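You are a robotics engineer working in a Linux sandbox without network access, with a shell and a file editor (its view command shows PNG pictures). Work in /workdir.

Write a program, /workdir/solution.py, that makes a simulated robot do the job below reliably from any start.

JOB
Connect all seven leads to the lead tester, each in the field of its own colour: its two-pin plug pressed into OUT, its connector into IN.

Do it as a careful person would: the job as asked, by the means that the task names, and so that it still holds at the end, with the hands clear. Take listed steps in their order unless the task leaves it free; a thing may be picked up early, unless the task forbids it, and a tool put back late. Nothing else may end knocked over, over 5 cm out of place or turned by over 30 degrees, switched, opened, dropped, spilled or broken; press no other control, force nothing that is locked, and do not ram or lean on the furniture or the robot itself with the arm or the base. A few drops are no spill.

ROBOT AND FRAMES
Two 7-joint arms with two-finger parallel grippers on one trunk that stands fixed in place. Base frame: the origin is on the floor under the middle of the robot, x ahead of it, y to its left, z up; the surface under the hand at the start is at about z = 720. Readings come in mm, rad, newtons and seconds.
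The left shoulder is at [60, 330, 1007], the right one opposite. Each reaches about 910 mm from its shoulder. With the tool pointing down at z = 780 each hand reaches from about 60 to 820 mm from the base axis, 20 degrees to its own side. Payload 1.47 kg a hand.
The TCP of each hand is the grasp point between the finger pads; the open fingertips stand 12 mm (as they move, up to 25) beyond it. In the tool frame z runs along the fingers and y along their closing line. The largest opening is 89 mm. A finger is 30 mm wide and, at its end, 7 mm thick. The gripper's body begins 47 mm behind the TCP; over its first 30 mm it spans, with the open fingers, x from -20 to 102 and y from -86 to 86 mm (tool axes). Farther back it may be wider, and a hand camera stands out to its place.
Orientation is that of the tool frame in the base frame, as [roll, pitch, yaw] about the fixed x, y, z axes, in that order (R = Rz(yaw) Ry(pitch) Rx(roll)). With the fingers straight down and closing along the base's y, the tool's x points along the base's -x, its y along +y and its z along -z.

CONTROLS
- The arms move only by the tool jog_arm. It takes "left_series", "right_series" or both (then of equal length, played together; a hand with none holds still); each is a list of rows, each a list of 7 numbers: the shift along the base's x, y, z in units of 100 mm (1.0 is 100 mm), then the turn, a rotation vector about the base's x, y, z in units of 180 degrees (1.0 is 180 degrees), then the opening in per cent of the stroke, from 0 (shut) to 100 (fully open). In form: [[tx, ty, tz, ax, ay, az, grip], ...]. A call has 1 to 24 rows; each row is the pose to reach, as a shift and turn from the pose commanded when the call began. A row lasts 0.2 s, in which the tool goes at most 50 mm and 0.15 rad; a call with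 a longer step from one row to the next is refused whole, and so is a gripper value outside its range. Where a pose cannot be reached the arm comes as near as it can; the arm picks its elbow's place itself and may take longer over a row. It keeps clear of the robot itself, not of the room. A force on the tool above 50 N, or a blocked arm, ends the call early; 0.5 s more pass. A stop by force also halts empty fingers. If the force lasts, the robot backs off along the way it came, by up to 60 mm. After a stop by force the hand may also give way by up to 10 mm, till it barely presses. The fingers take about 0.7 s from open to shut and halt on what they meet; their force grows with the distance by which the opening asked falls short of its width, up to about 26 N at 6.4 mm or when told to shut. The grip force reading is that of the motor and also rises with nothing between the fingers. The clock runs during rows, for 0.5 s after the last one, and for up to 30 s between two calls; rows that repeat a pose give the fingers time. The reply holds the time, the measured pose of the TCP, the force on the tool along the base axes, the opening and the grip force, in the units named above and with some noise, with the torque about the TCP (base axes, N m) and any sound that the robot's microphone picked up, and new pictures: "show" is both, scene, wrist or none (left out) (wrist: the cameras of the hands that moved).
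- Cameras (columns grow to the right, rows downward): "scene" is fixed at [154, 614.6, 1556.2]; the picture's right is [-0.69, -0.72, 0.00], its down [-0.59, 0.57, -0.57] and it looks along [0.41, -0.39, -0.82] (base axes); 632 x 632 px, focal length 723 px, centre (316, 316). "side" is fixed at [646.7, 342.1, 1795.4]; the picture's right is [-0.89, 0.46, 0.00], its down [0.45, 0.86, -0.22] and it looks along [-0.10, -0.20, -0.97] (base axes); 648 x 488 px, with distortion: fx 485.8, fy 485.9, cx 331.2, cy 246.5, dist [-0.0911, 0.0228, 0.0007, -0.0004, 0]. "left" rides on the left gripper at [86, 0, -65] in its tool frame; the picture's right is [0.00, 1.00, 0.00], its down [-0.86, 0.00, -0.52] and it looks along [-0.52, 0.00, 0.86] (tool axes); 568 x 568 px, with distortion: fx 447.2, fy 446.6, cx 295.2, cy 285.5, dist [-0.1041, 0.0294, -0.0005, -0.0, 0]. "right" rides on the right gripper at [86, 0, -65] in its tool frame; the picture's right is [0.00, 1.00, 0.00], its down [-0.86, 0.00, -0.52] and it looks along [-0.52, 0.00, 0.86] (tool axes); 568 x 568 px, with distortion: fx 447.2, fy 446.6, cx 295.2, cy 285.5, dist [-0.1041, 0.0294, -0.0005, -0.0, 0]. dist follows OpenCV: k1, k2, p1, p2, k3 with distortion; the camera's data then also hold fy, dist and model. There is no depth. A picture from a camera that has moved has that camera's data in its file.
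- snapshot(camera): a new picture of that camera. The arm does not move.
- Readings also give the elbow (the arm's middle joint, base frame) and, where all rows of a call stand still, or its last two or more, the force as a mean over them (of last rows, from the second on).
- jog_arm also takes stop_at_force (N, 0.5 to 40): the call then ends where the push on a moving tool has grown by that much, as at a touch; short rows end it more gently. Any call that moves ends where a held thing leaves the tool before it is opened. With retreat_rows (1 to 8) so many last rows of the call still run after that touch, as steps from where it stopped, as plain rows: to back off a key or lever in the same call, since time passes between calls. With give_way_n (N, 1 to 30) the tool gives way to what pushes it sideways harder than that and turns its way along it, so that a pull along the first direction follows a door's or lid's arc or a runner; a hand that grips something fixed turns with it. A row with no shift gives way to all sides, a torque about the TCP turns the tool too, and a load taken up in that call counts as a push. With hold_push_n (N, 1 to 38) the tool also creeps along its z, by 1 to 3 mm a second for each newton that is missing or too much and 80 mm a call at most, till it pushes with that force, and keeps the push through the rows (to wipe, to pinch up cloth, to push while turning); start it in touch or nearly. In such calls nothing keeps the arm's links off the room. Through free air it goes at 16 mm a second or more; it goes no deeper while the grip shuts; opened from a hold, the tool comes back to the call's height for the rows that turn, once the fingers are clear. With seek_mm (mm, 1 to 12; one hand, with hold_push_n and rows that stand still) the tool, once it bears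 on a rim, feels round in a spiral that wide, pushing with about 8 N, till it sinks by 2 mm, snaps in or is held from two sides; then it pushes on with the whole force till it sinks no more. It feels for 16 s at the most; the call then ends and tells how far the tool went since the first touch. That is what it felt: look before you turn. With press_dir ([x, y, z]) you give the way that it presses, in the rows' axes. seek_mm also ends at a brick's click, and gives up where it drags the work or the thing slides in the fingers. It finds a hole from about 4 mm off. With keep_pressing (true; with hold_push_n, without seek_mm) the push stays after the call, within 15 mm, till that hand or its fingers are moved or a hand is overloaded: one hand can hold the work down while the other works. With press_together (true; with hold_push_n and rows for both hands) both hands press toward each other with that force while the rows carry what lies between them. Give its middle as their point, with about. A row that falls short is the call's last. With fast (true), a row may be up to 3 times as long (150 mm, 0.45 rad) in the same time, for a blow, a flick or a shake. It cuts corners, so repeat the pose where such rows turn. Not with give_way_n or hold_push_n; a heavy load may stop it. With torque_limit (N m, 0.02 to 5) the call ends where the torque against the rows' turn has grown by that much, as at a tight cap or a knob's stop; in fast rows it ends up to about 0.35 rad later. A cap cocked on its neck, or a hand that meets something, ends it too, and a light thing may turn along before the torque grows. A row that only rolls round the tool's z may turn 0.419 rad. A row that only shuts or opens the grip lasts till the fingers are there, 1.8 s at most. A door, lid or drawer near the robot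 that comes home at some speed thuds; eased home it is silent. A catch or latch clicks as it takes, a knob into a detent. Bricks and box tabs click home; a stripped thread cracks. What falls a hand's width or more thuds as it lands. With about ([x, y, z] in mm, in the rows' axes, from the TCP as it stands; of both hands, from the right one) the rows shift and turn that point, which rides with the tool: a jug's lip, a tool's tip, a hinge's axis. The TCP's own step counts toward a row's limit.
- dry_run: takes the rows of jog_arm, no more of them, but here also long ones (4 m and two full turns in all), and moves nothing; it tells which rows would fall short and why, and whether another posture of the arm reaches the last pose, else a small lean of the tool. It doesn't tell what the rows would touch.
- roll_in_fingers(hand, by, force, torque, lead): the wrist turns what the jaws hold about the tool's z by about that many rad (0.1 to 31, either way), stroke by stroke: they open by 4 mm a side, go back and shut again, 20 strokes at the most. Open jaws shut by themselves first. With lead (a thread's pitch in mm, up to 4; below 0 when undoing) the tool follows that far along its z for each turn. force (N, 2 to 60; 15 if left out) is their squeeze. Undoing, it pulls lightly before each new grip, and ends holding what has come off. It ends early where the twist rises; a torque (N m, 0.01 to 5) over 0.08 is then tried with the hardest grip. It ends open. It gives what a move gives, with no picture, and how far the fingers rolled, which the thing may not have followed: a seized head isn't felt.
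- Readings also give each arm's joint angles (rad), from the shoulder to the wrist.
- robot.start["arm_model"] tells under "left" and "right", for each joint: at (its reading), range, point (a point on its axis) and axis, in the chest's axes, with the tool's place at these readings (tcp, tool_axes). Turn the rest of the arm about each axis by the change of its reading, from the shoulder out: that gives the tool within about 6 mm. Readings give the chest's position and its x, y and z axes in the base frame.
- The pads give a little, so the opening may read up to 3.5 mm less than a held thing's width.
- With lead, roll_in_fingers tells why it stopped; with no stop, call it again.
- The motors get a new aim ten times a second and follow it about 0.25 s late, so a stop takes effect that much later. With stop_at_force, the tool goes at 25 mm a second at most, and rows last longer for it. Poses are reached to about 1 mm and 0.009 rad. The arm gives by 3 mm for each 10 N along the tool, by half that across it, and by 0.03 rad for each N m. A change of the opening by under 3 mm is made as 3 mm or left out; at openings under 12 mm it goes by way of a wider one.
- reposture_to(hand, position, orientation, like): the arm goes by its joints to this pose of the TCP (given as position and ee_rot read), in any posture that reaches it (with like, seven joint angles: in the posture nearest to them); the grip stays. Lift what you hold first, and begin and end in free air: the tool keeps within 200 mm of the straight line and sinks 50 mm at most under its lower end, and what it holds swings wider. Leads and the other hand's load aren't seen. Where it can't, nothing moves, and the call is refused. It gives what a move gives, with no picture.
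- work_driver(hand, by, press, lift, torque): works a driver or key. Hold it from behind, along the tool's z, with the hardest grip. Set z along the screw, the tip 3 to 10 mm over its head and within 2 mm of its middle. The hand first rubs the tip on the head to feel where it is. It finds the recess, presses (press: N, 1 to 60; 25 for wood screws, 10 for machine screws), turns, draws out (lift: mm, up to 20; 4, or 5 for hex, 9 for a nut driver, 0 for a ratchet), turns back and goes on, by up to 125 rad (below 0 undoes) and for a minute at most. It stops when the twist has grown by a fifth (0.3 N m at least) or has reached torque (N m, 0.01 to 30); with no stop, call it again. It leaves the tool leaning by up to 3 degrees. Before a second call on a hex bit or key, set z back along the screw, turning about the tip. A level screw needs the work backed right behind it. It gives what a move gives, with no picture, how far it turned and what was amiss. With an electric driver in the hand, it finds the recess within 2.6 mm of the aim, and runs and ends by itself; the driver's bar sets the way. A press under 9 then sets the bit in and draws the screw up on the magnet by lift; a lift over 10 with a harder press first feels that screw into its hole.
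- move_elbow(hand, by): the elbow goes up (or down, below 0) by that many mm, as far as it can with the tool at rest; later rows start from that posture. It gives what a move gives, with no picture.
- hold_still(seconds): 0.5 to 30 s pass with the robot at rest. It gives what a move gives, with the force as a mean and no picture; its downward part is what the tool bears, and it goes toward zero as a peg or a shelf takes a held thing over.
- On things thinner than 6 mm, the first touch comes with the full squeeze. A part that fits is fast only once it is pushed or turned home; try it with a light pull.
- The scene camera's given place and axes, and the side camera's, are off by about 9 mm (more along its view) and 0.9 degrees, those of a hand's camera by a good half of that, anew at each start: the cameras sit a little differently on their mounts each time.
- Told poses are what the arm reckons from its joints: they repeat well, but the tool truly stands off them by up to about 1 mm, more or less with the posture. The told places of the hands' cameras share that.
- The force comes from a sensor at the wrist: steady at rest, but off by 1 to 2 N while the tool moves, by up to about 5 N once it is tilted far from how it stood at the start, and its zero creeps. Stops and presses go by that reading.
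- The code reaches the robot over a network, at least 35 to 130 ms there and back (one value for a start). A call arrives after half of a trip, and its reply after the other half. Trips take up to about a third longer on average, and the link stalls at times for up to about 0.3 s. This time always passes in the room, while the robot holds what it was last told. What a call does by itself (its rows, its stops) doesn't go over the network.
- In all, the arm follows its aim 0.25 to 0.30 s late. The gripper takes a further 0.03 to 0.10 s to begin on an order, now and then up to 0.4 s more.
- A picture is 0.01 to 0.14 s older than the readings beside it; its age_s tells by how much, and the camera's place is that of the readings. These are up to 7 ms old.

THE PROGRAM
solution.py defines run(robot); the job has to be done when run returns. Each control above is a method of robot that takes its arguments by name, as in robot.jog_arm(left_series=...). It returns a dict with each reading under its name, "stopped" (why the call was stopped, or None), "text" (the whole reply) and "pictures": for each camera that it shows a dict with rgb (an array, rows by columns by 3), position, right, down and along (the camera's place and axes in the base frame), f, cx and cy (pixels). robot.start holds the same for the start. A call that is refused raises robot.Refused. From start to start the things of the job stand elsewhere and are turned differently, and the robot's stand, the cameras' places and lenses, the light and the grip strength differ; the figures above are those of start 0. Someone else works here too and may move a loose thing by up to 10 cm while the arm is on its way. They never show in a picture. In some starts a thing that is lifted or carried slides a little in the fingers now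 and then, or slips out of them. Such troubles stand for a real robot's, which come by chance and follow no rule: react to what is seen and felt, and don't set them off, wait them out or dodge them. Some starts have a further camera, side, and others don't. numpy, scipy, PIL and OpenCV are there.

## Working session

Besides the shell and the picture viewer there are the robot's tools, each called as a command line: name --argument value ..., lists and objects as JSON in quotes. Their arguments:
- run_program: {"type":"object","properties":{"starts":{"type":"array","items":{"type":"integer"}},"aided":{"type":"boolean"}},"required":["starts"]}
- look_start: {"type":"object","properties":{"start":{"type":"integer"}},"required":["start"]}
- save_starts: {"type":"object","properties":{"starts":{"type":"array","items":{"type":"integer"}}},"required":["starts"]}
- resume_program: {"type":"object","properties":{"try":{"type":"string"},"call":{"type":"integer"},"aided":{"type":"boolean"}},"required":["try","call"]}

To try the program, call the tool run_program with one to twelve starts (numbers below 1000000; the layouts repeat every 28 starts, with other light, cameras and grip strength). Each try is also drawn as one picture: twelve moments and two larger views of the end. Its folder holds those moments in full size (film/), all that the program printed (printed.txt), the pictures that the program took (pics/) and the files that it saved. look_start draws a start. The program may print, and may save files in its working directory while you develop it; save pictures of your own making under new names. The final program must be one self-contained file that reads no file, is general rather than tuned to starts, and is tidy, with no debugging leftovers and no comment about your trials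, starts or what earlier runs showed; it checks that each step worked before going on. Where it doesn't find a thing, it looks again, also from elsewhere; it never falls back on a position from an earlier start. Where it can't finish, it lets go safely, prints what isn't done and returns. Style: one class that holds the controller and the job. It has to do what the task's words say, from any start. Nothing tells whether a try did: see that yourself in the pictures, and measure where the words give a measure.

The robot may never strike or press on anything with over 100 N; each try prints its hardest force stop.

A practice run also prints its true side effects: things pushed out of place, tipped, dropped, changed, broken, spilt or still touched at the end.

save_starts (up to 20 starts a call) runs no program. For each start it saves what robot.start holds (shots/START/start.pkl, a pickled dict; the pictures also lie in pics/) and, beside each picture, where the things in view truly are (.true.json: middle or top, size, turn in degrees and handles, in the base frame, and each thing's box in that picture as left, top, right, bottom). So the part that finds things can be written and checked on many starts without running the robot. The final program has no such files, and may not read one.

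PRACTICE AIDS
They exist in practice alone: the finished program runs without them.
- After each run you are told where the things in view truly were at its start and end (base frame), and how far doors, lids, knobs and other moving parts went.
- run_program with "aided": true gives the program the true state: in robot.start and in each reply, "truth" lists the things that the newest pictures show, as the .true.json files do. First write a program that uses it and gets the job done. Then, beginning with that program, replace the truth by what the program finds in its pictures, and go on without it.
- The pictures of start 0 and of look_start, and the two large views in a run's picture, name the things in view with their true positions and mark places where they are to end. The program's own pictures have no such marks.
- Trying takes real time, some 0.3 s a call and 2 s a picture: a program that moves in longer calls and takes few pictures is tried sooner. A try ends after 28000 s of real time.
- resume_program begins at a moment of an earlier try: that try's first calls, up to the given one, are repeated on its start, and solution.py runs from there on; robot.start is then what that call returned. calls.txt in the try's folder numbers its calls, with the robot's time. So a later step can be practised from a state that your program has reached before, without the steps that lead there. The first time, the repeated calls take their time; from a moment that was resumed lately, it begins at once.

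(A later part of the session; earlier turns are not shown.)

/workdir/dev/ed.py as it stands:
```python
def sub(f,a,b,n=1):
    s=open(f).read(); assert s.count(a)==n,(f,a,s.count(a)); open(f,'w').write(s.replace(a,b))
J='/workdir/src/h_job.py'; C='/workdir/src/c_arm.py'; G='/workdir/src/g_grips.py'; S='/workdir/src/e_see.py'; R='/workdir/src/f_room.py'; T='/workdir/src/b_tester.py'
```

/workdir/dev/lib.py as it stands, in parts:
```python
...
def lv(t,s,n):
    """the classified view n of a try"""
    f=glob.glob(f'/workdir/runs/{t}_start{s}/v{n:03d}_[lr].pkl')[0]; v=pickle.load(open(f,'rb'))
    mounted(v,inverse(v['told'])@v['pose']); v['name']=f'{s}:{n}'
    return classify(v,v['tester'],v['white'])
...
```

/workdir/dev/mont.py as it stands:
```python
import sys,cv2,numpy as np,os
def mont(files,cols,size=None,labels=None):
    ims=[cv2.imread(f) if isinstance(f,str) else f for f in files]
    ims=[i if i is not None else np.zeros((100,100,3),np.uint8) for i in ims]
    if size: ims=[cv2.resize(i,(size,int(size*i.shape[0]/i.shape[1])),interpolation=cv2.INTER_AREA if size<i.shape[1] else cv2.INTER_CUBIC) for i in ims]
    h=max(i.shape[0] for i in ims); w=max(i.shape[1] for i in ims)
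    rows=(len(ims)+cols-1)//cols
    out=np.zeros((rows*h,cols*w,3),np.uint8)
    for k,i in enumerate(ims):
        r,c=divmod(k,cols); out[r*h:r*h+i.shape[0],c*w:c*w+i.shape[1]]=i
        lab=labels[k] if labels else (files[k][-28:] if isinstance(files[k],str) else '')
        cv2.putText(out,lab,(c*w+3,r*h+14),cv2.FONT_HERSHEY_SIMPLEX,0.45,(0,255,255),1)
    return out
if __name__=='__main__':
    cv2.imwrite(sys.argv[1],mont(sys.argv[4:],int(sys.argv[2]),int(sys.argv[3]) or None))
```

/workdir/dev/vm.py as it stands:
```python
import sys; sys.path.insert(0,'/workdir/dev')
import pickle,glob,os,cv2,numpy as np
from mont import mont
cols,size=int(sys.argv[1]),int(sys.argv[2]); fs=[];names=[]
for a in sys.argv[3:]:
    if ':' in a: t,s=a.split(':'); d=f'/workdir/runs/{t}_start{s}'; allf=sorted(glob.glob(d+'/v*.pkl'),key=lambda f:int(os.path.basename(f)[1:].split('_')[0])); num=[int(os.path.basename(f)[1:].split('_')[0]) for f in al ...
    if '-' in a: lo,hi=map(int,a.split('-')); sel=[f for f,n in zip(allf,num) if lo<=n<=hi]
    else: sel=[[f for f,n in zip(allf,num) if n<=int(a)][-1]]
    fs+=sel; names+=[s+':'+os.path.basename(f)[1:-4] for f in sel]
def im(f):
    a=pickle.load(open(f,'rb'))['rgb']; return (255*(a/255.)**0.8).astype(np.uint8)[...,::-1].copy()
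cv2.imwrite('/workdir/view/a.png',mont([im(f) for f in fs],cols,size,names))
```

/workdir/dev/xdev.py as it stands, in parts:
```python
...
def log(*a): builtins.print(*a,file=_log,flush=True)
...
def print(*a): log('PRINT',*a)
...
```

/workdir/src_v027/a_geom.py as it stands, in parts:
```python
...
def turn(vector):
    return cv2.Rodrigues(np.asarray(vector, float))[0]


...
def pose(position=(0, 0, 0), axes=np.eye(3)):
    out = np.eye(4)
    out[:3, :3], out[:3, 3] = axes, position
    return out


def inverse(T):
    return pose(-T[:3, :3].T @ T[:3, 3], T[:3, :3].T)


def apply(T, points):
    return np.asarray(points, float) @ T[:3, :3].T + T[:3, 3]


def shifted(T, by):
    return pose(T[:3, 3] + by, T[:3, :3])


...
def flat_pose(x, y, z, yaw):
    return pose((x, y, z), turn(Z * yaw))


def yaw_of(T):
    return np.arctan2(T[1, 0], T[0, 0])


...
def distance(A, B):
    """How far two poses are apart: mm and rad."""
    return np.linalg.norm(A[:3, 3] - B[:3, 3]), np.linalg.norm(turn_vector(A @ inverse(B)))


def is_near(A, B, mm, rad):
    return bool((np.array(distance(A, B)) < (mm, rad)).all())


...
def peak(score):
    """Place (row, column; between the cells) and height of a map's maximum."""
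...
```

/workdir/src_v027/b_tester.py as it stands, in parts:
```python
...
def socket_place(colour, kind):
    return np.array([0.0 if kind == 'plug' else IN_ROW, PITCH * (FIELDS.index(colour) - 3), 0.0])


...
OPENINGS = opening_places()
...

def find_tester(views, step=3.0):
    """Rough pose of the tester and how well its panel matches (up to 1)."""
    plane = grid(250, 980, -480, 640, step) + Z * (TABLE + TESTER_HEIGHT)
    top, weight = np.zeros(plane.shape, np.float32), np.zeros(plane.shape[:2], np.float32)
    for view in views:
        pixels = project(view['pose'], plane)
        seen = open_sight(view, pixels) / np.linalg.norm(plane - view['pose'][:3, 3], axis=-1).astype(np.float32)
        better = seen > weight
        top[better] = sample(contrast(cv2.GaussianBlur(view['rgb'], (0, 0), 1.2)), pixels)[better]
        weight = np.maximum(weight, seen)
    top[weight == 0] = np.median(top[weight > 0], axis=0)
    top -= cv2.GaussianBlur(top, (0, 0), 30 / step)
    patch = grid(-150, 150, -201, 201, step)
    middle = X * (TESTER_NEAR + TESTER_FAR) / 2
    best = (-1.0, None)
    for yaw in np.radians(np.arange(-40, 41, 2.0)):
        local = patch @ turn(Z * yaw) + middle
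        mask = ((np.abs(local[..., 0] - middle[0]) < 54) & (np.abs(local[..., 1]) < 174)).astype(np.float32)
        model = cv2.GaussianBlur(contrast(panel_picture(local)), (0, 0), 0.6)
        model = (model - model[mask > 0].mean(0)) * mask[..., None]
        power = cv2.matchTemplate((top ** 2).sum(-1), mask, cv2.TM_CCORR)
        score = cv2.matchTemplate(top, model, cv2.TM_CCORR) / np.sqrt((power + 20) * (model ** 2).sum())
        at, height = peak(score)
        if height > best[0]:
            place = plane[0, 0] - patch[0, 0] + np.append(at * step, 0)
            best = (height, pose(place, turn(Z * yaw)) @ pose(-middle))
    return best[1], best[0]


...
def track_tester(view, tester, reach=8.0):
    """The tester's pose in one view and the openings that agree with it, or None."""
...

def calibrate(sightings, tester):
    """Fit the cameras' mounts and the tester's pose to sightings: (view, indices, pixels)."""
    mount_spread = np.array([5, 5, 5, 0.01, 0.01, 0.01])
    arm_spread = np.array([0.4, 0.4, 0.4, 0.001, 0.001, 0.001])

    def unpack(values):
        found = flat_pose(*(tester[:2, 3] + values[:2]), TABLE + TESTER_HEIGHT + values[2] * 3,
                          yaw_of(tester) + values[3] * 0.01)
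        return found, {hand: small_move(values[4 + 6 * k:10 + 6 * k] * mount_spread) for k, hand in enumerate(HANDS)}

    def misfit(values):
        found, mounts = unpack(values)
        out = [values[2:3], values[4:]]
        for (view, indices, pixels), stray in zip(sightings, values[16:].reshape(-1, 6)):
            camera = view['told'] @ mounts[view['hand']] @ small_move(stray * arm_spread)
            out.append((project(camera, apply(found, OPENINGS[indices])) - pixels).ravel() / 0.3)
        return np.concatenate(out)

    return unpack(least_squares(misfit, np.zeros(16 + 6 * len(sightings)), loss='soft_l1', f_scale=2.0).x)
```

View /workdir/view/a.png

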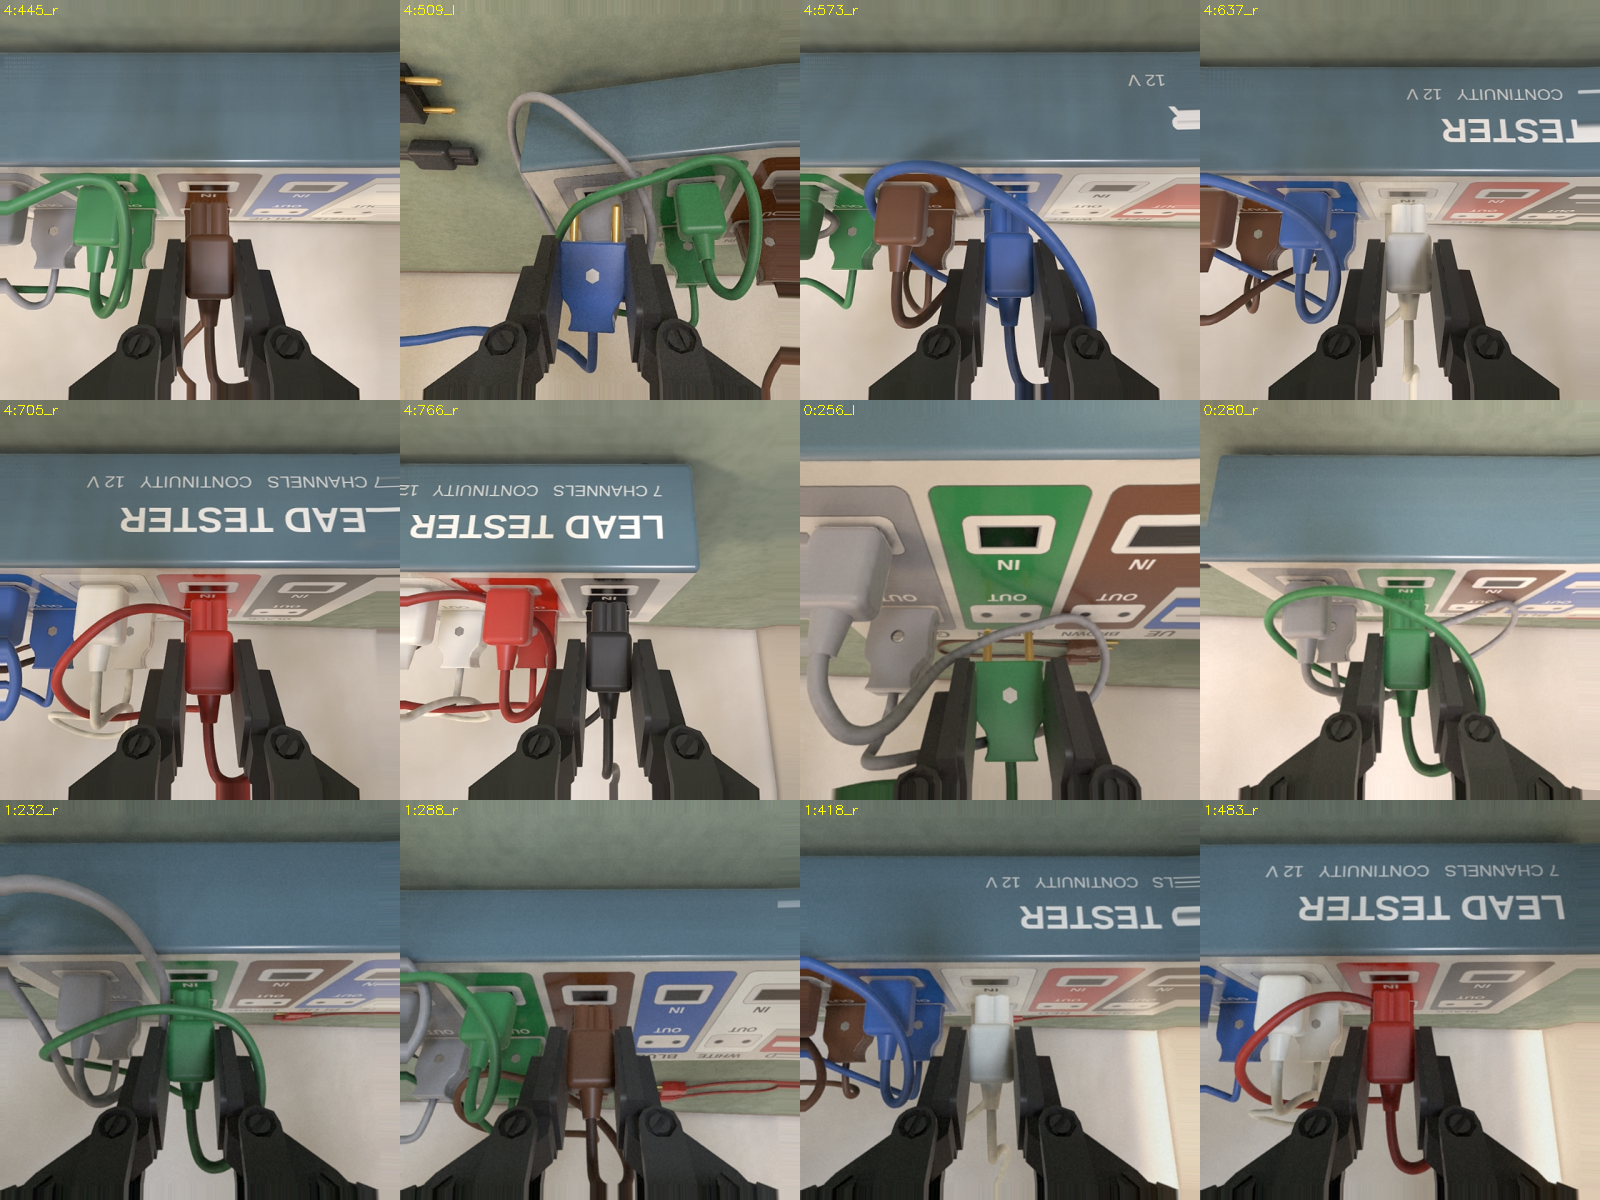

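```bash
cd /workdir; cat > /tmp/t.py <<'E'
import sys; sys.path.insert(0,'/workdir/dev')
from lib import *
import re
for s in (0,1,3,4):
    L=open(f'/workdir/runs/027_start{s}/log.txt').read().split('\n'); T=None
    for i,l in enumerate(L):
        if l.startswith('>advance'): c=l.split()[1]
        if l.startswith('>check_tester'):
            vs=[lv('027',s,int(re.match(r'\s+#(\d+)',x)[1])) for x in L[i+1:i+3]]; T=vs[0]['tester'] if T is None else T
            f,m=find_tester(vs); tk=[track_tester(v,T,5.0) for v in vs]
            print(s,c[:3],vs[0]['name'],f'{m:.2f}',(inverse(T)@f)[:2,3].round(),[(len(t[1]),round(distance(t[0],T)[0],1)) if t else None for t in tk],end=' | ')
    print()
E
python /tmp/t.py | sed 's/np.float64//g'; python dev/vm.py 4 400 027:4 505 506 754 755 027:3 325 326 688 689
```

```text
0 gre 0:180 0.47 [ 1. -0.] [(8, (0.7)), (3, (0.6))] | 0 gre 0:252 0.39 [ 1. -0.] [(3, (0.3)), None] | 0 blu 0:688 0.41 [0. 0.] [None, None] | 
1 gre 1:146 0.43 [-0.  0.] [(7, (0.4)), (3, (0.5))] | 1 gre 1:218 0.39 [-0.  0.] [(4, (0.5)), None] | 1 bro 1:274 0.30 [-0.  1.] [None, None] | 1 blu 1:343 0.41 [0. 1.] [None, None] | 1 whi 1:398 0.32 [-0.  0.] [None, None] | 1 red 1:470 0.29 [-130. -388.] [None, None] | 
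3 gre 3:245 0.51 [2. 0.] [(5, (0.4)), (5, (0.9))] | 3 gre 3:249 0.49 [2. 0.] [(5, (0.6)), (3, (1.5))] | 3 gre 3:324 0.49 [ 2. -0.] [(4, (0.2)), (5, (0.7))] | 3 blu 3:636 0.45 [ 2. -0.] [(4, (0.4)), (3, (0.8))] | 3 whi 3:689 0.41 [1. 0.] [(3, (0.4)), None] | 
4 gre 4:157 0.43 [0. 0.] [(5, (0.5)), (5, (0.6))] | 4 gre 4:236 0.36 [-0.  0.] [(5, (0.3)), (5, (0.6))] | 4 bro 4:431 0.35 [-0.  1.] [(5, (0.5)), (5, (0.6))] | 4 blu 4:505 0.35 [  -0. -143.] [(3, (0.6)), (3, (0.6))] | 4 blu 4:559 0.33 [25.  3.] [None, None] | 4 whi 4:623 0.35 [24.  3.] [None, None] | 4 red 4:691 0.32 [228. 108.] [None, None] | 4 bla 4:752 0.25 [24.  3.] [None, None] | 
```

View /workdir/view/a.png

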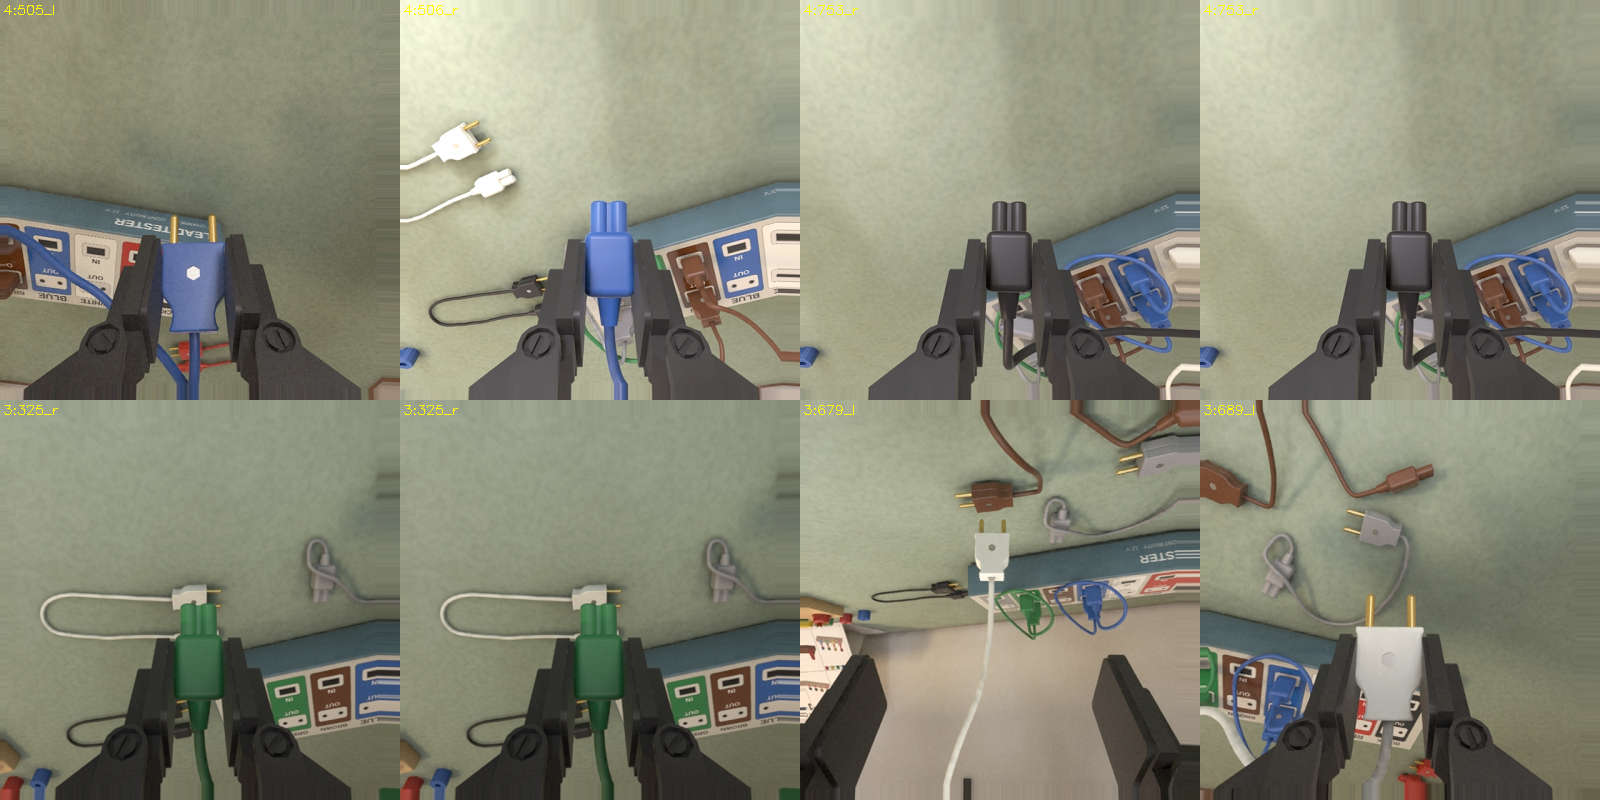

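```bash
cd /workdir; cat > /tmp/e.py <<'E'
exec(open('/workdir/dev/ed.py').read())
sub(T,'''def find_tester(views, step=3.0):
    """Rough pose of the tester and how well its panel matches (up to 1)."""
''','''def find_tester(views, last=None, step=3.0):
    """Rough pose of the tester and how well its panel matches (up to 1); it is looked for near its last pose, if any."""
''')
sub(T,'''    for yaw in np.radians(np.arange(-40, 41, 2.0)):
''','''    places = plane[:1 - len(patch), :1 - len(patch[0])] - patch[0, 0]
    for yaw in np.radians(np.arange(-40, 41, 2.0)):
''')
sub(T,'''        at, height = peak(score)
        if height > best[0]:
            place = plane[0, 0] - patch[0, 0] + np.append(at * step, 0)
            best = (height, pose(place, turn(Z * yaw)) @ pose(-middle))
''','''        if last is not None:
            away = np.linalg.norm(places - apply(last, middle), axis=-1) + 100 * abs(yaw - yaw_of(last))
            score *= np.interp(away, (8, 16, 140, 200), (1.3, 1, 1, 0))
        at, height = peak(score)
        if height > best[0]:
            best = (height, pose(places[0, 0] + np.append(at * step, 0), turn(Z * yaw)) @ pose(-middle))
''')
sub(T,'''def calibrate(''','''def followed(views, tester):
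    """The tester's pose: as it was, unless some views clearly show its openings elsewhere."""
    found, _ = find_tester(views, tester)
    tracks = [track_tester(view, tester if is_near(found, tester, 5, 0.04) else found, 10.0) for view in views]
    for found, indices, _ in sorted(filter(None, tracks), key=lambda track: len(track[1]))[-1:]:
        if np.linalg.norm(apply(found, OPENINGS[indices]) - apply(tester, OPENINGS[indices]), axis=1).mean() > 2.5:
            return flat_pose(*found[:2, 3], tester[2, 3], yaw_of(found))
    return tester


def calibrate(''')
E
python /tmp/e.py; cat > dev/ft.py <<'E'
import sys; sys.path.insert(0,'/workdir/dev')
from lib import *
import re
t=sys.argv[1]
def one(s):
    rng=np.random.default_rng(s); out={'hang':[],'p':[],'c':[]}
    L=open(f'/workdir/runs/{t}_start{s}/log.txt').read().split('\n'); looks=[]; last=None
    for i,l in enumerate(L):
        if l.startswith('>advance'): c=l.split()[1]
        if ' look ' in l: looks.append(int(re.match(r'\s+#(\d+)',l)[1]))
        k='hang' if l.startswith('<see_hanging (') and last!=c else ('p' if L[i-1].split()[1]=='left' else 'c') if L[i-1].startswith('>press_in') and ' look ' in l else None
        if not k: continue
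        if k=='hang': last=c
        vs=[lv(t,s,n) for n in looks[-2 if k=='hang' else -1:]]; T=vs[0]['tester']
        a=rng.uniform(0,7); W=shifted(T,rng.uniform(10,100)*np.array([np.cos(a),np.sin(a),0]))@flat_pose(0,0,0,rng.normal(0,0.1))
        so=socket_place(c,'plug'); d=lambda A:np.linalg.norm(apply(A,so)-apply(T,so))
        F=followed(vs,W); out[k].append(f'{d(followed(vs,T)):.0f}/'+('-' if F is W else f'{d(F):.0f}'))
    return f'{s} '+' | '.join(k+' '+' '.join(v) for k,v in out.items())
from multiprocessing import Pool
print('\n'.join(Pool(2).map(one,list(map(int,sys.argv[2:])))))
E
python dev/ft.py 027 0 1 3 4
```

```text
0 hang 0/1 0/1 0/2 0/2 0/1 | p 0/1 0/1 0/0 | c 0/1 0/1 0/1
1 hang 0/1 0/0 0/0 0/0 0/- 0/2 0/- | p 0/1 0/1 0/0 0/1 0/1 0/1 | c 0/- 0/0 0/0 0/0 0/1 0/1
3 hang 0/1 0/2 0/1 0/2 0/1 0/1 | p 0/0 0/1 0/1 | c 0/1 0/2 0/-
4 hang 0/1 0/0 0/0 0/0 0/0 0/1 0/0 | p 0/1 0/1 0/1 0/- 0/1 0/0 0/1 0/1 | c 0/- 0/1 0/1 0/1 0/1 0/1 0/-
```

```bash
cd /workdir && wc -l src/*.py && cat src/h_job.py
```

```text
  146 src/a_geom.py
   68 src/a_hand.py
  160 src/b_tester.py
  194 src/c_arm.py
   54 src/d_parts.py
  257 src/e_see.py
   59 src/f_room.py
   89 src/g_grips.py
  856 src/h_job.py
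 1883 total


# ---------------------------------------------------------------- the job
# One hand lifts a lead by an end and the other takes the end that hangs down. The plug goes in, then the connector.
# The fields are done from right to left, and each cord's slack is left on the side that is done.

class Setback(Exception):
    """A step didn't work."""


class LeadJob:
    def __init__(self, robot):
        self.robot, self.now = robot, robot.start
        self.chains = {hand: arm_chain(robot.start, hand) for hand in HANDS}
        self.openings = {hand: OPEN for hand in HANDS}
        self.mounts = {hand: np.eye(4) for hand in HANDS}
        self.whites = {}
        self.tester, self.tester_known = None, False
        self.room = walls(560)
        self.loose = {}
        self.guesses = {}
        self.recent = {}
        self.held = {}
        self.failed_picks = []
        self.seated = set()

    # ------------------------------------------------------------ controls

    def tool(self, hand):
        return pose(self.now[hand + '_position'], Rotation.from_euler('xyz', self.now[hand + '_ee_rot']).as_matrix())

    def joints(self, hand):
        return np.array(self.now[hand + '_joint angles'])

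    def gap(self, hand):
        return self.now[hand + '_finger_gap']

    def drive(self, hands, stages, step=45.0, swing=0.14, rest=0, **options):
        """Takes tools along straight lines through stages of targets; returns why they were stopped, or None."""
        path = joint_steps([self.tool(hand) for hand in hands], stages, step, swing)
        path += path[-1:] * rest
        for first in range(0, len(path), 22):
            series = {}
            for hand, goals in zip(hands, zip(*path[first:first + 22])):
                start = self.tool(hand)
                series[hand + '_series'] = np.array([[*(goal - start)[:3, 3] / 100, *turn_vector(goal @ inverse(start)) / np.pi,
                                                      100 * self.openings[hand] / OPEN] for goal in goals]).tolist()
            self.now = self.robot.jog_arm(**series, **options)
            if self.now['stopped']:
                return self.now['stopped']
        return None

    def move(self, hand, *targets, opening=None, **options):
        if opening is not None:
            self.openings[hand] = opening
        return self.drive([hand], [[target] for target in targets or [self.tool(hand)]], **options)

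    def go(self, hand, *targets, **options):
        stopped = self.move(hand, *targets, **options)
        if stopped:
            raise Setback(stopped)

    def reposture(self, hand, goal, joints):
        try:
            self.now = self.robot.reposture_to(hand=hand, position=goal[:3, 3].tolist(), like=joints.tolist(),
                                               orientation=Rotation.from_matrix(goal[:3, :3]).as_euler('xyz').tolist())
        except self.robot.Refused:
            return False
        return not self.now['stopped']

    def picture(self, hand):
        return self.robot.snapshot(camera=hand)['pictures'][hand]

    def look(self, hand):
        view = make_view(self.picture(hand), hand, self.tool(hand), self.gap(hand), self.mounts[hand])
        return classify(view, self.tester, self.whites[hand]) if self.whites else view

    # ------------------------------------------------------------ getting about

    def parked(self, hand):
        return arm_at(self.chains[hand], PARKED)[0]

    def solids(self, hand, without=None, foreseen=None):
        """Blocks round all that this hand may not touch; the other arm is parked, holds still or has foreseen joints."""
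        blocks = list(self.room)
        if hand:
            mate = other(hand)
            joints = self.joints(mate) if foreseen is None else foreseen
            blocks += arm_blocks(self.chains[mate], *((joints, 28) if mate in self.held else (PARKED, OPEN)))
        if self.tester is not None:
            blocks.append(block(self.tester, TESTER_NEAR - 3, TESTER_FAR + 3, -TESTER_END - 3, TESTER_END + 3, -TESTER_HEIGHT, 0))
        blocks += [part_block(end[1], part) for end, part in self.loose.items() if end != without]
        return blocks + [part_block(end[1], upright(self.tester, *end, SEATED[end[1]])) for end in self.seated if end != without]

    def surroundings(self, hand):
        return eased(self.solids(hand), arm_balls(self.chains[hand], self.joints(hand), self.gap(hand)))

    def cords(self):
        """Blocks round the room that cords may take up."""
        blocks = [block(np.eye(4), 180, 1500, -1500, 1500, 0, TABLE + 70)]
        for colour in {colour for colour, _ in self.seated}:
            blocks.append(block(self.tester @ pose(socket_place(colour, 'plug')), -110, 70, -90, 70, 0, 150))
        for hand in self.held:
            blocks.append(block(self.tool(hand), -80, -10, -60, 60, 0, 350))
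        return blocks

    def ways(self, hand, goal, legs):
        """Ways of the empty hand to a pose from which the legs can be run.

        Each is (targets, posture): the posture, if any, is taken by the joints at the second target."""
        chain, gap, solids = self.chains[hand], self.openings[hand], self.solids(hand)
        near, wide = packed(solids), packed(solids + self.cords())
        up, over = raised(chain, self.tool(hand), gap), raised(chain, goal, gap)
        for way in ([([goal], gap, wide)], [([up], gap, near), ([over], gap, wide), ([goal], gap, near)]):
            joints = rehearse(chain, self.joints(hand), way)
            if joints is not None and abs(joints[2]) < 0.7 and rehearse(chain, joints, legs) is not None:
                yield [targets[0] for targets, _, _ in way], None
        for swivel in SWIVELS:
            posture = posture_near(chain, swivel, over)
            if posture is not None and rehearse(chain, posture, [([over, goal], gap, near)] + legs) is not None:
                yield [up, over, goal], posture

    def visit(self, hand, goal, legs=()):
        """Brings the empty hand to a pose from which the legs can be run; False where there is no way."""
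        for targets, posture in self.ways(hand, goal, list(legs)):
            self.park(other(hand))
            if posture is not None:
                self.rise(hand)
                if not self.reposture(hand, targets[1], posture):
                    self.park(hand)
                    if not self.reposture(hand, targets[1], posture):
                        continue
            self.go(hand, *(targets if posture is None else [goal]))
            return True
        return False

    def glide(self, hand, postures):
        """Takes an arm by its joints through postures that lie close together."""
        for posture in postures:
            if not self.reposture(hand, arm_at(self.chains[hand], posture)[0], posture):
                raise Setback('the arm cannot change its posture')

    def run_any(self, hand, routes, step=45.0, swing=0.14, beyond=(), **options):
        """Runs the first of some routes that the arm can follow without touching anything; False if there is none.

        The arm must be able to go on through the poses beyond. If need be, it takes another posture on the first leg."""
        chain, gap, solids, routes = self.chains[hand], self.gap(hand), self.surroundings(hand), list(routes)
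        for seed, route in itertools.product([None] + SWIVELS + LEANING, routes):
            found = passage(chain, self.joints(hand), seed, [(steps(route[0], [*route, *beyond], step, swing), gap, solids)])
            if found:
                self.glide(hand, found[0])
                self.go(hand, *route, step=step, swing=swing, **options)
                return True
        return False

    def run_together(self, stages):
        """Moves both hands through stages, each a target for each hand, if the arms can."""
        stages = [[stage[hand] for hand in HANDS] for stage in stages]
        if not rehearse_together([self.chains[hand] for hand in HANDS], [self.joints(hand) for hand in HANDS],
                                 stages, self.solids(None)):
            return False
        stopped = self.drive(HANDS, stages, *GENTLE, stop_at_force=12)
        if stopped:
            raise Setback(stopped)
        return True

    def rise(self, hand):
        up = raised(self.chains[hand], self.tool(hand), self.openings[hand])
        if distance(up, self.tool(hand))[0] > 8:
            self.go(hand, up)

    def straighten(self, hand):
        """Raises the elbow over the line from the shoulder to the wrist; the tool keeps its pose."""
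        legs = [([self.tool(hand)], self.gap(hand), self.surroundings(hand))]
        found = passage(self.chains[hand], self.joints(hand), SWIVELS[0], legs)
        if found and len(found[0]) > 1:
            self.glide(hand, found[0])

    def is_out(self, hand):
        return distance(self.parked(hand), self.tool(hand))[0] > 15

    def park(self, hand):
        if self.is_out(hand) and hand not in self.held:
            self.rise(hand)
            if not self.reposture(hand, self.parked(hand), PARKED):
                self.go(hand, self.parked(hand))

    def handy(self, place):
        """The hand to look at a place with: the one that is out already, if it is not too far."""
        return min(HANDS, key=lambda hand: np.linalg.norm(place - self.chains[hand]['points'][0]) - 150 * self.is_out(hand))

    def view_of(self, hand, place, direction, reach):
        """A view of a place along a direction, or None where the hand can't take one."""
        heading = yaw_of(self.tool(hand))
        for change in np.radians((0, 35, -35, 70, -70, 110, -110, 180)):
            goal = looking_at(place, unit(np.array(direction, float)), reach, heading + change)
            if any(posture is None for _, posture in itertools.islice(self.ways(hand, goal, []), 1)):
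                self.visit(hand, goal)
                return self.look(hand)
        goal = looking_at(place, unit(np.array(direction, float)), reach, np.pi + SIDE[hand] * 0.7)
        return self.look(hand) if self.visit(hand, goal) else None

    # ------------------------------------------------------------ taking stock

    def survey(self):
        views = []
        for hand in HANDS:
            for x, y, lean in ((380, 300, 0), (520, 290, -0.17), (520, 60, -0.17), (370, 60, 0)):
                place = (x, SIDE[hand] * y + (40 if y < 100 else 0), 1060)
                if self.visit(hand, pose(place, facing(np.pi + SIDE[hand] * 0.44, lean))):
                    views.append(self.look(hand))
        return views

    def take_stock(self):
        views = self.survey()
        self.tester, match = find_tester(views)
        if match < 0.3:
            raise Setback('the tester is not in sight')
        close = []
        for hand in HANDS[::-1]:
            place = apply(self.tester, (-28, SIDE[hand] * 70, 0))
            for heading, lean, reach in ((10, 0, 260), (10, -35, 200), (60, 25, 200), (100, 50, 190)):
                axes = facing(np.pi + SIDE[hand] * np.radians(heading), np.radians(lean))
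                if self.visit(hand, pose(place - axes @ (CAMERA + reach * np.array([-0.34, 0, 0.94])), axes)):
                    close.append(self.look(hand))
        for reach in (14.0, 5.0):
            tracks = [(view, track_tester(view, self.tester, reach)) for view in views + close]
            self.tester, self.mounts = calibrate([(view, *track[1:]) for view, track in tracks if track], self.tester)
            for view in views + close:
                mounted(view, self.mounts[view['hand']])
        self.whites = {hand: np.median([white for view in views + close if view['hand'] == hand
                                        for white in panel_white(view, self.tester)], axis=0) for hand in HANDS}
        views = [classify(view, self.tester, self.whites[view['hand']]) for view in views]
        for colour in FIELDS:
            self.find_lead(views, colour)
        _, left, things = map_table(views, self.tester, self.loose.values())
        self.room = walls(left) + things
        self.tester_known = True

    def find_lead(self, views, colour):
        """Notes where the ends of a lead lie flat on the table."""
        plane = grid(240, 980, -520, 680, 4).reshape(-1, 3) + Z * (TABLE + 8)
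        known = []
        for end in self.free_ends(colour):
            sights = [sight(view, colour, known) for view in views]
            fits = [fit_part(sights, end[1], place, 'lying') for place in lumps(sights, plane, 4)]
            best = max(fits, key=lambda fit: fit['likeness'], default=None)
            self.loose.pop(end, None)
            if best and best['likeness'] > 0.3:
                self.loose[end], self.guesses[colour] = best['pose'], best['pose'][:3, 3]
                known.append((end[1], best['pose']))

    # ------------------------------------------------------------ finding a lead

    def free_ends(self, colour):
        return [(colour, kind) for kind in PIECES if (colour, kind) not in self.seated]

    def held_part(self, hand):
        return self.tool(hand) @ inverse(self.held[hand]['grip'])

    def sights(self, views, colour, known=(), hanging=False):
        """What views show of a lead's plastic, less the ends that are known, seated or held."""
        alike = [colour, *(() if hanging else KIN[colour])]
        known = [*known, *((end[1], upright(self.tester, *end, SEATED[end[1]])) for end in self.seated if end[0] in alike),
                 *((hold['end'][1], self.held_part(hand)) for hand, hold in self.held.items())]
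        absent = [name for name in FIELDS if hanging or not self.free_ends(name)]
        return [sight(view, colour, known, absent) for view in views if view]

    def look_closely(self, colour, place):
        """Looks from two sides for a lead's ends at a place, and notes those that are there."""
        hand = self.handy(place)
        views = [self.view_of(hand, place, self.tester[:3, :3] @ (0.25, side * 0.45, -1), 280)
                 for side in (SIDE[hand], -SIDE[hand])]
        known, ends = [], self.free_ends(colour)
        while ends:
            fits = best_fits(self.sights(views, colour, known), [kind for _, kind in ends], box_points(90, 90, -40, 40, 4) + place, 3)
            if not fits or fits[0]['likeness'] < 0.35:
                break
            end = colour, fits[0]['kind']
            self.loose[end], self.recent[end] = fits[0]['pose'], views
            known.append((end[1], fits[0]['pose']))
            ends.remove(end)

    def locate(self, colour):
        """Looks for a lead's free ends: where it was last, then all over the table."""
        guess, axes = self.guesses.get(colour, apply(self.tester, -180 * X)), self.tester[:3, :3]
        hand, ends = self.handy(guess), self.free_ends(colour)
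< truncated lines 299-596 >
...ppend((rank + 10 * max(0.6 - dip, 0), hold, face))
        return [choice[1:] for choice in sorted(found, key=lambda choice: choice[0])]

    def catching(self, hand, hold, face, foreseen=None):
        """The postures by which a hand gets before a hanging end, if it can take it so and carry it off; else None."""
        chain, solids = self.chains[hand], self.solids(hand, foreseen=foreseen)
        wide, near = (solids + [block(pose(apply(face, -45 * X)), -half, half, -half, half, 0, 260)] for half in (30, 4))
        way = [face @ hold['grip'] @ pose(-back * Z) for back in (130, 60, 0)]
        legs = [(way[:1], OPEN, eased(wide, arm_balls(chain, self.joints(hand), OPEN))), (way, hold['width'] + 30, packed(near))]
        back = [([self.abreast(hand, way[-1])], hold['width'], packed(self.solids(None)))]
        for seed in [None] + SWIVELS + LEANING if -1.2 < SIDE[hand] * bearing(way[0]) < 0.3 else ():
            found = passage(chain, self.joints(hand), seed, legs)
            if found and any(passage(chain, found[1], seed, back) for seed in (None, SWIVELS[0])):
                return found[0]
        return None

    def present(self, hand, end, part):
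        """Moves the holding hand so that this hand can take the hanging end; returns where that will hang."""
        holder, choices = other(hand), []
        for (rank, (hold, face)), height, aside in itertools.product(enumerate(self.approaches(hand, end, part)), (130, 180), (0.2, 0.5, 0.85)):
            for angle in both_ways(bearing(face @ hold['grip']), -SIDE[hand] * aside):
                choices.append((abs(angle) + 0.4 * rank + height / 100 + 3 * aside, angle, height, hold, face))
        clear = packed(self.solids(None))
        choices.sort(key=lambda choice: choice[0])
        for errors, (_, angle, height, hold, face) in itertools.product(((-0.2, 0.2), (0,)), choices):
            place = self.hanging_place(holder, height)
            route = orbit(self.tool(holder), part[:3, 3], angle, place - part[:3, 3])
            joints = rehearse(self.chains[holder], self.joints(holder), [(route, 28, clear)]) if abs(angle) < 5 else None
            joints = joints if joints is None else posture_near(self.chains[holder], SWIVELS[0], route[-1])
            faces = [pose(place, turn(Z * (angle + error)) @ face[:3, :3]) for error in errors]
            if (joints is not None and abs(joints[6]) < 2.75
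                    and all(self.catching(hand, hold, face, joints) is not None for face in faces)):
                if not self.run_any(holder, [route], step=12, swing=0.1):
                    self.park(hand)
                    self.go(holder, *route, step=12, swing=0.1)
                return place
        raise Setback('its hanging end cannot be got at')

    def close_in(self, hold, part, sights):
        """Looks once more at a hanging end from close by, and grips it. Where it sits askew, the hand turns round it."""
        hand, (colour, kind) = hold['hand'], hold['end']
        self.go(hand, part @ hold['grip'] @ pose(-130 * Z))
        part = polished(sights + self.sights([self.look(hand)], colour, hanging=True), kind, part)
        self.go(hand, part @ hold['grip'] @ pose(-60 * Z), opening=hold['width'] + 30)
        self.go(hand, part @ hold['grip'], step=20)
        for skew in (16, -16):
            if not 1.5 < self.shut(hold) < 8:
                break
            self.go(hand, opening=hold['width'] + 14)
            self.run_any(hand, [[rolled(part, skew) @ hold['grip']]], swing=0.06, rest=5)
        self.grip(hold)

    def catch(self, hand):
        """Takes the end that hangs from the other hand."""
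        holder = other(hand)
        end, place = mate_of(self.held[holder]['end']), self.hanging_place(holder)
        if distance(self.tool(holder), self.offering(self.held[holder]))[0] > 30:
            self.park(hand)
            if not self.run_any(holder, self.offering_routes(self.held[holder], self.tool(holder)), step=30):
                raise Setback('the hand cannot lift it')
        for _ in range(4):
            self.straighten(holder)
            part, sights = self.see_hanging(hand, end, place)
            for hold, face in self.approaches(hand, end, part):
                postures = self.catching(hand, hold, face)
                if postures is not None:
                    self.glide(hand, postures)
                    return self.close_in(hold, face, sights)
            place = self.present(hand, end, part)
        raise Setback('its hanging end cannot be got at')

    # ------------------------------------------------------------ seating the ends

    def holder(self, kind):
        return next(hand for hand, hold in self.held.items() if hold['end'][1] == kind)

    def over_socket(self, hand, x, y, z):
        """The tool pose that holds an end upright, its tip at a place (tester's axes) from its socket."""
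        hold = self.held[hand]
        return shifted(upright(self.tester, *hold['end'], TIP[hold['end'][1]]) @ hold['grip'], self.tester[:3, :3] @ (x, y, z))

    def tip_height(self, hand):
        return (self.tool(hand) - self.over_socket(hand, 0, 0, 0))[2, 3]

    def come_abreast(self):
        """Brings both hands side by side in front of the tester, their cameras toward the robot.

        The upper hand turns first, while the cord runs down from it and cannot wind round its fingers."""
        lower, upper = sorted(HANDS, key=lambda hand: self.tool(hand)[2, 3])
        top, bottom = self.tool(upper), self.tool(lower)
        if (top - bottom)[2, 3] > 150:
            places = [bottom[:3, 3] + (x, SIDE[upper] * y, z) for x, y, z in ((45, 150, 210), (90, 150, 200), (45, 190, 180))]
            turns = both_ways(yaw_of(top), INWARD[upper])
            if (self.run_any(upper, [[tool] + orbit(tool, place, angle, 0 * Z) for place in places
                                     for tool in [pose(place, top[:3, :3])] for angle in turns], 25)):
                self.run_any(lower, [[self.abreast(lower, bottom)]], 25)
        for hand in HANDS:
            self.straighten(hand)
        if not self.run_together([{hand: pose(self.in_front(SIDE[hand] * 110, 210), facing(INWARD[hand])) for hand in HANDS}]):
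            raise Setback('the hands are in each other\'s way')

    def gather(self):
        """Brings the plug before its field, and the connector to where it waits."""
        hand, waiting = self.holder('plug'), self.holder('connector')
        end = self.held[hand]['end']
        self.come_abreast()
        self.check_tester()
        front, low, over, near, home = (self.over_socket(hand, *place) for place in
                                        ((-70, 0, 60), (-70, 0, 7), (0, 0, 45), (0, 0, 7), (0, 0, -15)))
        above = in_reach(self.chains[hand], pose(front[:3, 3] + (-10, 0, 60), facing(INWARD[hand])))
        for (x, y), (change, lean) in itertools.product(WAITING_PLACES[end[0] != FIELDS[0]:], ((0, 0), (0.6, 0), (0, -0.35))):
            wait = pose(apply(self.tester, socket_place(*end) + (x, SIDE[waiting] * y, 160)),
                        facing(INWARD[waiting] + SIDE[waiting] * change, lean))
            if (self.run_together([{hand: above, waiting: wait}])
                    and self.run_any(hand, [[front, low, near], [over, near]], *GENTLE, beyond=[home])):
                return
        raise Setback('the hands cannot bring it to its field')

    def check_tester(self):
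        """Looks whether the tester still stands where it was, and follows it if it has been moved."""
        views = [self.look(hand) for hand in HANDS]
        found, match = find_tester(views)
        if match > 0.3 and not is_near(found, self.tester, 8, 0.05):
            tracks = [track for view in views for track in [track_tester(view, found, 14.0)] if track]
            for found, _, _ in sorted(tracks, key=lambda track: len(track[1]))[-1:]:
                self.tester = flat_pose(*found[:2, 3], self.tester[2, 3], yaw_of(found))

    def carry(self, hand, *places, **options):
        """Takes the tip of a held end through places by its socket; a hand with the other end goes along."""
        shifts = [(self.over_socket(hand, *place) - self.tool(hand))[:3, 3] for place in places]
        self.drive(list(self.held), [[shifted(self.tool(one), by) for one in self.held] for by in shifts], 15, **options)

    def plough(self, hand, furrow):
        """Pushes cords off the socket with the tip of the held end, along places (x, y) just over the panel."""
        self.carry(hand, (0, 0, 45), (*furrow[0], 45), (*furrow[0], 8), stop_at_force=10)
        self.move(hand, self.over_socket(hand, *furrow[0], -3), step=2, stop_at_force=2)
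        height = min(self.tip_height(hand) + 2.5, 4)
        for place in furrow:
            self.carry(hand, (*place, height), stop_at_force=6)

    def shift_grip(self, hand):
        """Takes a half seated end anew, a little higher and squarely over its socket."""
        hold, height = self.held[hand], self.tip_height(hand)
        self.go(hand, opening=hold['width'] + 8)
        self.go(hand, self.over_socket(hand, 3, 0, height + 3.5), step=4)
        self.grip(dict(hold, grip=inverse(upright(self.tester, *hold['end'], TIP[hold['end'][1]] + height)) @ self.tool(hand)))

    def press_in(self, hand):
        """Feels for the socket, presses the held end home and lets go of it."""
        self.look(hand)
        shifted_grip = False
        for reach, furrow in TRIES:
            if furrow:
                self.plough(hand, furrow)
            self.go(hand, self.over_socket(hand, 0, 0, reach + 1), step=20)
            self.move(hand, rest=1, hold_push_n=28, press_dir=[0, 0, -1], seek_mm=reach)
            if 'heard: snap' not in self.now['text'] and self.tip_height(hand) < -9:
                if not shifted_grip:
                    self.shift_grip(hand)
                    shifted_grip = True
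                self.move(hand, rest=9, hold_push_n=36, press_dir=[0, 0, -1])
            if 'heard: snap' in self.now['text']:
                self.seated.add(self.held[hand]['end'])
                return self.withdraw(hand)
            self.go(hand, shifted(self.tool(hand), 24 * Z), step=8)
        self.go(hand, self.over_socket(hand, -40, 0, 70))
        self.held[hand]['seating'] = False
        raise Setback('it does not go in')

    def seat_plug(self):
        hand = self.holder('plug')
        self.gather()
        self.press_in(hand)
        self.park(hand)

    def seat_connector(self):
        hand = self.holder('connector')
        side = 50 * np.clip(apply(inverse(self.over_socket(hand, 0, 0, 0)), self.tool(hand)[:3, 3])[1] / 50, -1, 1)
        ways = [((-20, side, 65), (-30, 0, 7), (0, 0, 7)), ((0, side / 2, 65), (0, 0, 7)), ((0, 0, 65), (0, 0, 7))]
        if self.run_any(hand, [[self.over_socket(hand, *place) for place in way] for way in ways], *GENTLE,
                        beyond=[self.over_socket(hand, 0, 0, -12)]):
            self.press_in(hand)
        else:
            self.held[hand]['seating'] = False

    # ------------------------------------------------------------ the whole job

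    def take_up(self, colour):
        plan = self.plan(colour)
        if not (plan and self.may_keep(plan)) and not all(end in self.loose for end in self.free_ends(colour)):
            self.locate(colour)
            plan = self.plan(colour)
        ends = self.free_ends(colour)
        if plan:
            self.take(plan)
        elif len(ends) == 1:
            self.pull_out(mate_of(ends[0]))
        else:
            raise Setback('the hands cannot get at it' if any(end in self.loose for end in ends) else 'it is not in sight')

    def advance(self, colour):
        """Does the next step for a lead."""
        self.note_slips()
        unfit = [hand for hand, hold in self.held.items() if not hold['seating']]
        if not self.held:
            self.take_up(colour)
        elif len(self.free_ends(colour)) == 1:
            self.put_down(*unfit) if unfit else self.seat_connector()
        elif len(self.held) == 1:
            (hand, hold), = self.held.items()
            self.catch(other(hand)) if self.may_keep(hold) else self.put_down(hand)
        else:
            unfit = [hand for hand in unfit if self.air_holds(hand, self.held[hand]['end'])[0]['seating']]
            self.put_down(unfit[0]) if unfit else self.seat_plug()

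    def note_slips(self):
        """Forgets what has slipped from the fingers, and draws the empty hands back."""
        for hand in HANDS:
            if hand in self.held and self.gap(hand) < self.held[hand]['width'] - 5:
                self.guesses[self.held.pop(hand)['end'][0]] = self.tool(hand)[:3, 3]
            if hand not in self.held and self.openings[hand] < OPEN:
                self.withdraw(hand)

    def let_go(self):
        """Puts down what the hands hold."""
        self.note_slips()
        for hand in sorted(self.held, key=lambda hand: self.tool(hand)[2, 3]):
            if not self.attempt(self.put_down, hand) and hand in self.held:
                self.set_down(hand)

    def attempt(self, step, *arguments):
        """Runs a step; False, with the reason printed, where it meets a setback."""
        try:
            step(*arguments)
        except (Setback, self.robot.Refused) as setback:
            print(*arguments, 'setback:', setback)
            return False
        return True

    def connect(self, colour):
        """Works at a lead till it is connected. After two setbacks in a row it starts afresh, after six it gives up."""
        outcomes = []
        while self.free_ends(colour) and outcomes.count(False) < 6 and len(outcomes) < 30:
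            outcomes.append(self.attempt(self.advance, colour) if self.tester_known else self.attempt(self.take_stock))
            if outcomes[-2:] == [False, False]:
                self.attempt(self.let_go)
        any(self.attempt(self.let_go) for _ in range(3))

    def inspect(self):
        """Looks over the tester; ends whose socket shows empty no longer count as seated."""
        for hand in HANDS:
            for x in (0.35, 0.0):
                view = self.view_of(hand, apply(self.tester, (-28, SIDE[hand] * 70, 0)), self.tester[:3, :3] @ (x, 0, -1), 340)
                for index in see_openings(view, self.tester, 2.5)[0] if view else ():
                    self.seated.discard((FIELDS[index // 3], 'connector' if index % 3 == 2 else 'plug'))

    def undone(self):
        return [end for colour in FIELDS for end in self.free_ends(colour)]

    def run(self):
        for _ in range(3):
            for colour in FIELDS:
                self.connect(colour)
            if self.tester_known and self.attempt(self.inspect) and not self.undone():
                break
        for hand in HANDS:
            self.attempt(self.park, hand)
        print('Not done: ' + ', '.join(map(' '.join, self.undone())) if self.undone() else 'All seven leads are connected.')


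def run(robot):
    LeadJob(robot).run()
```

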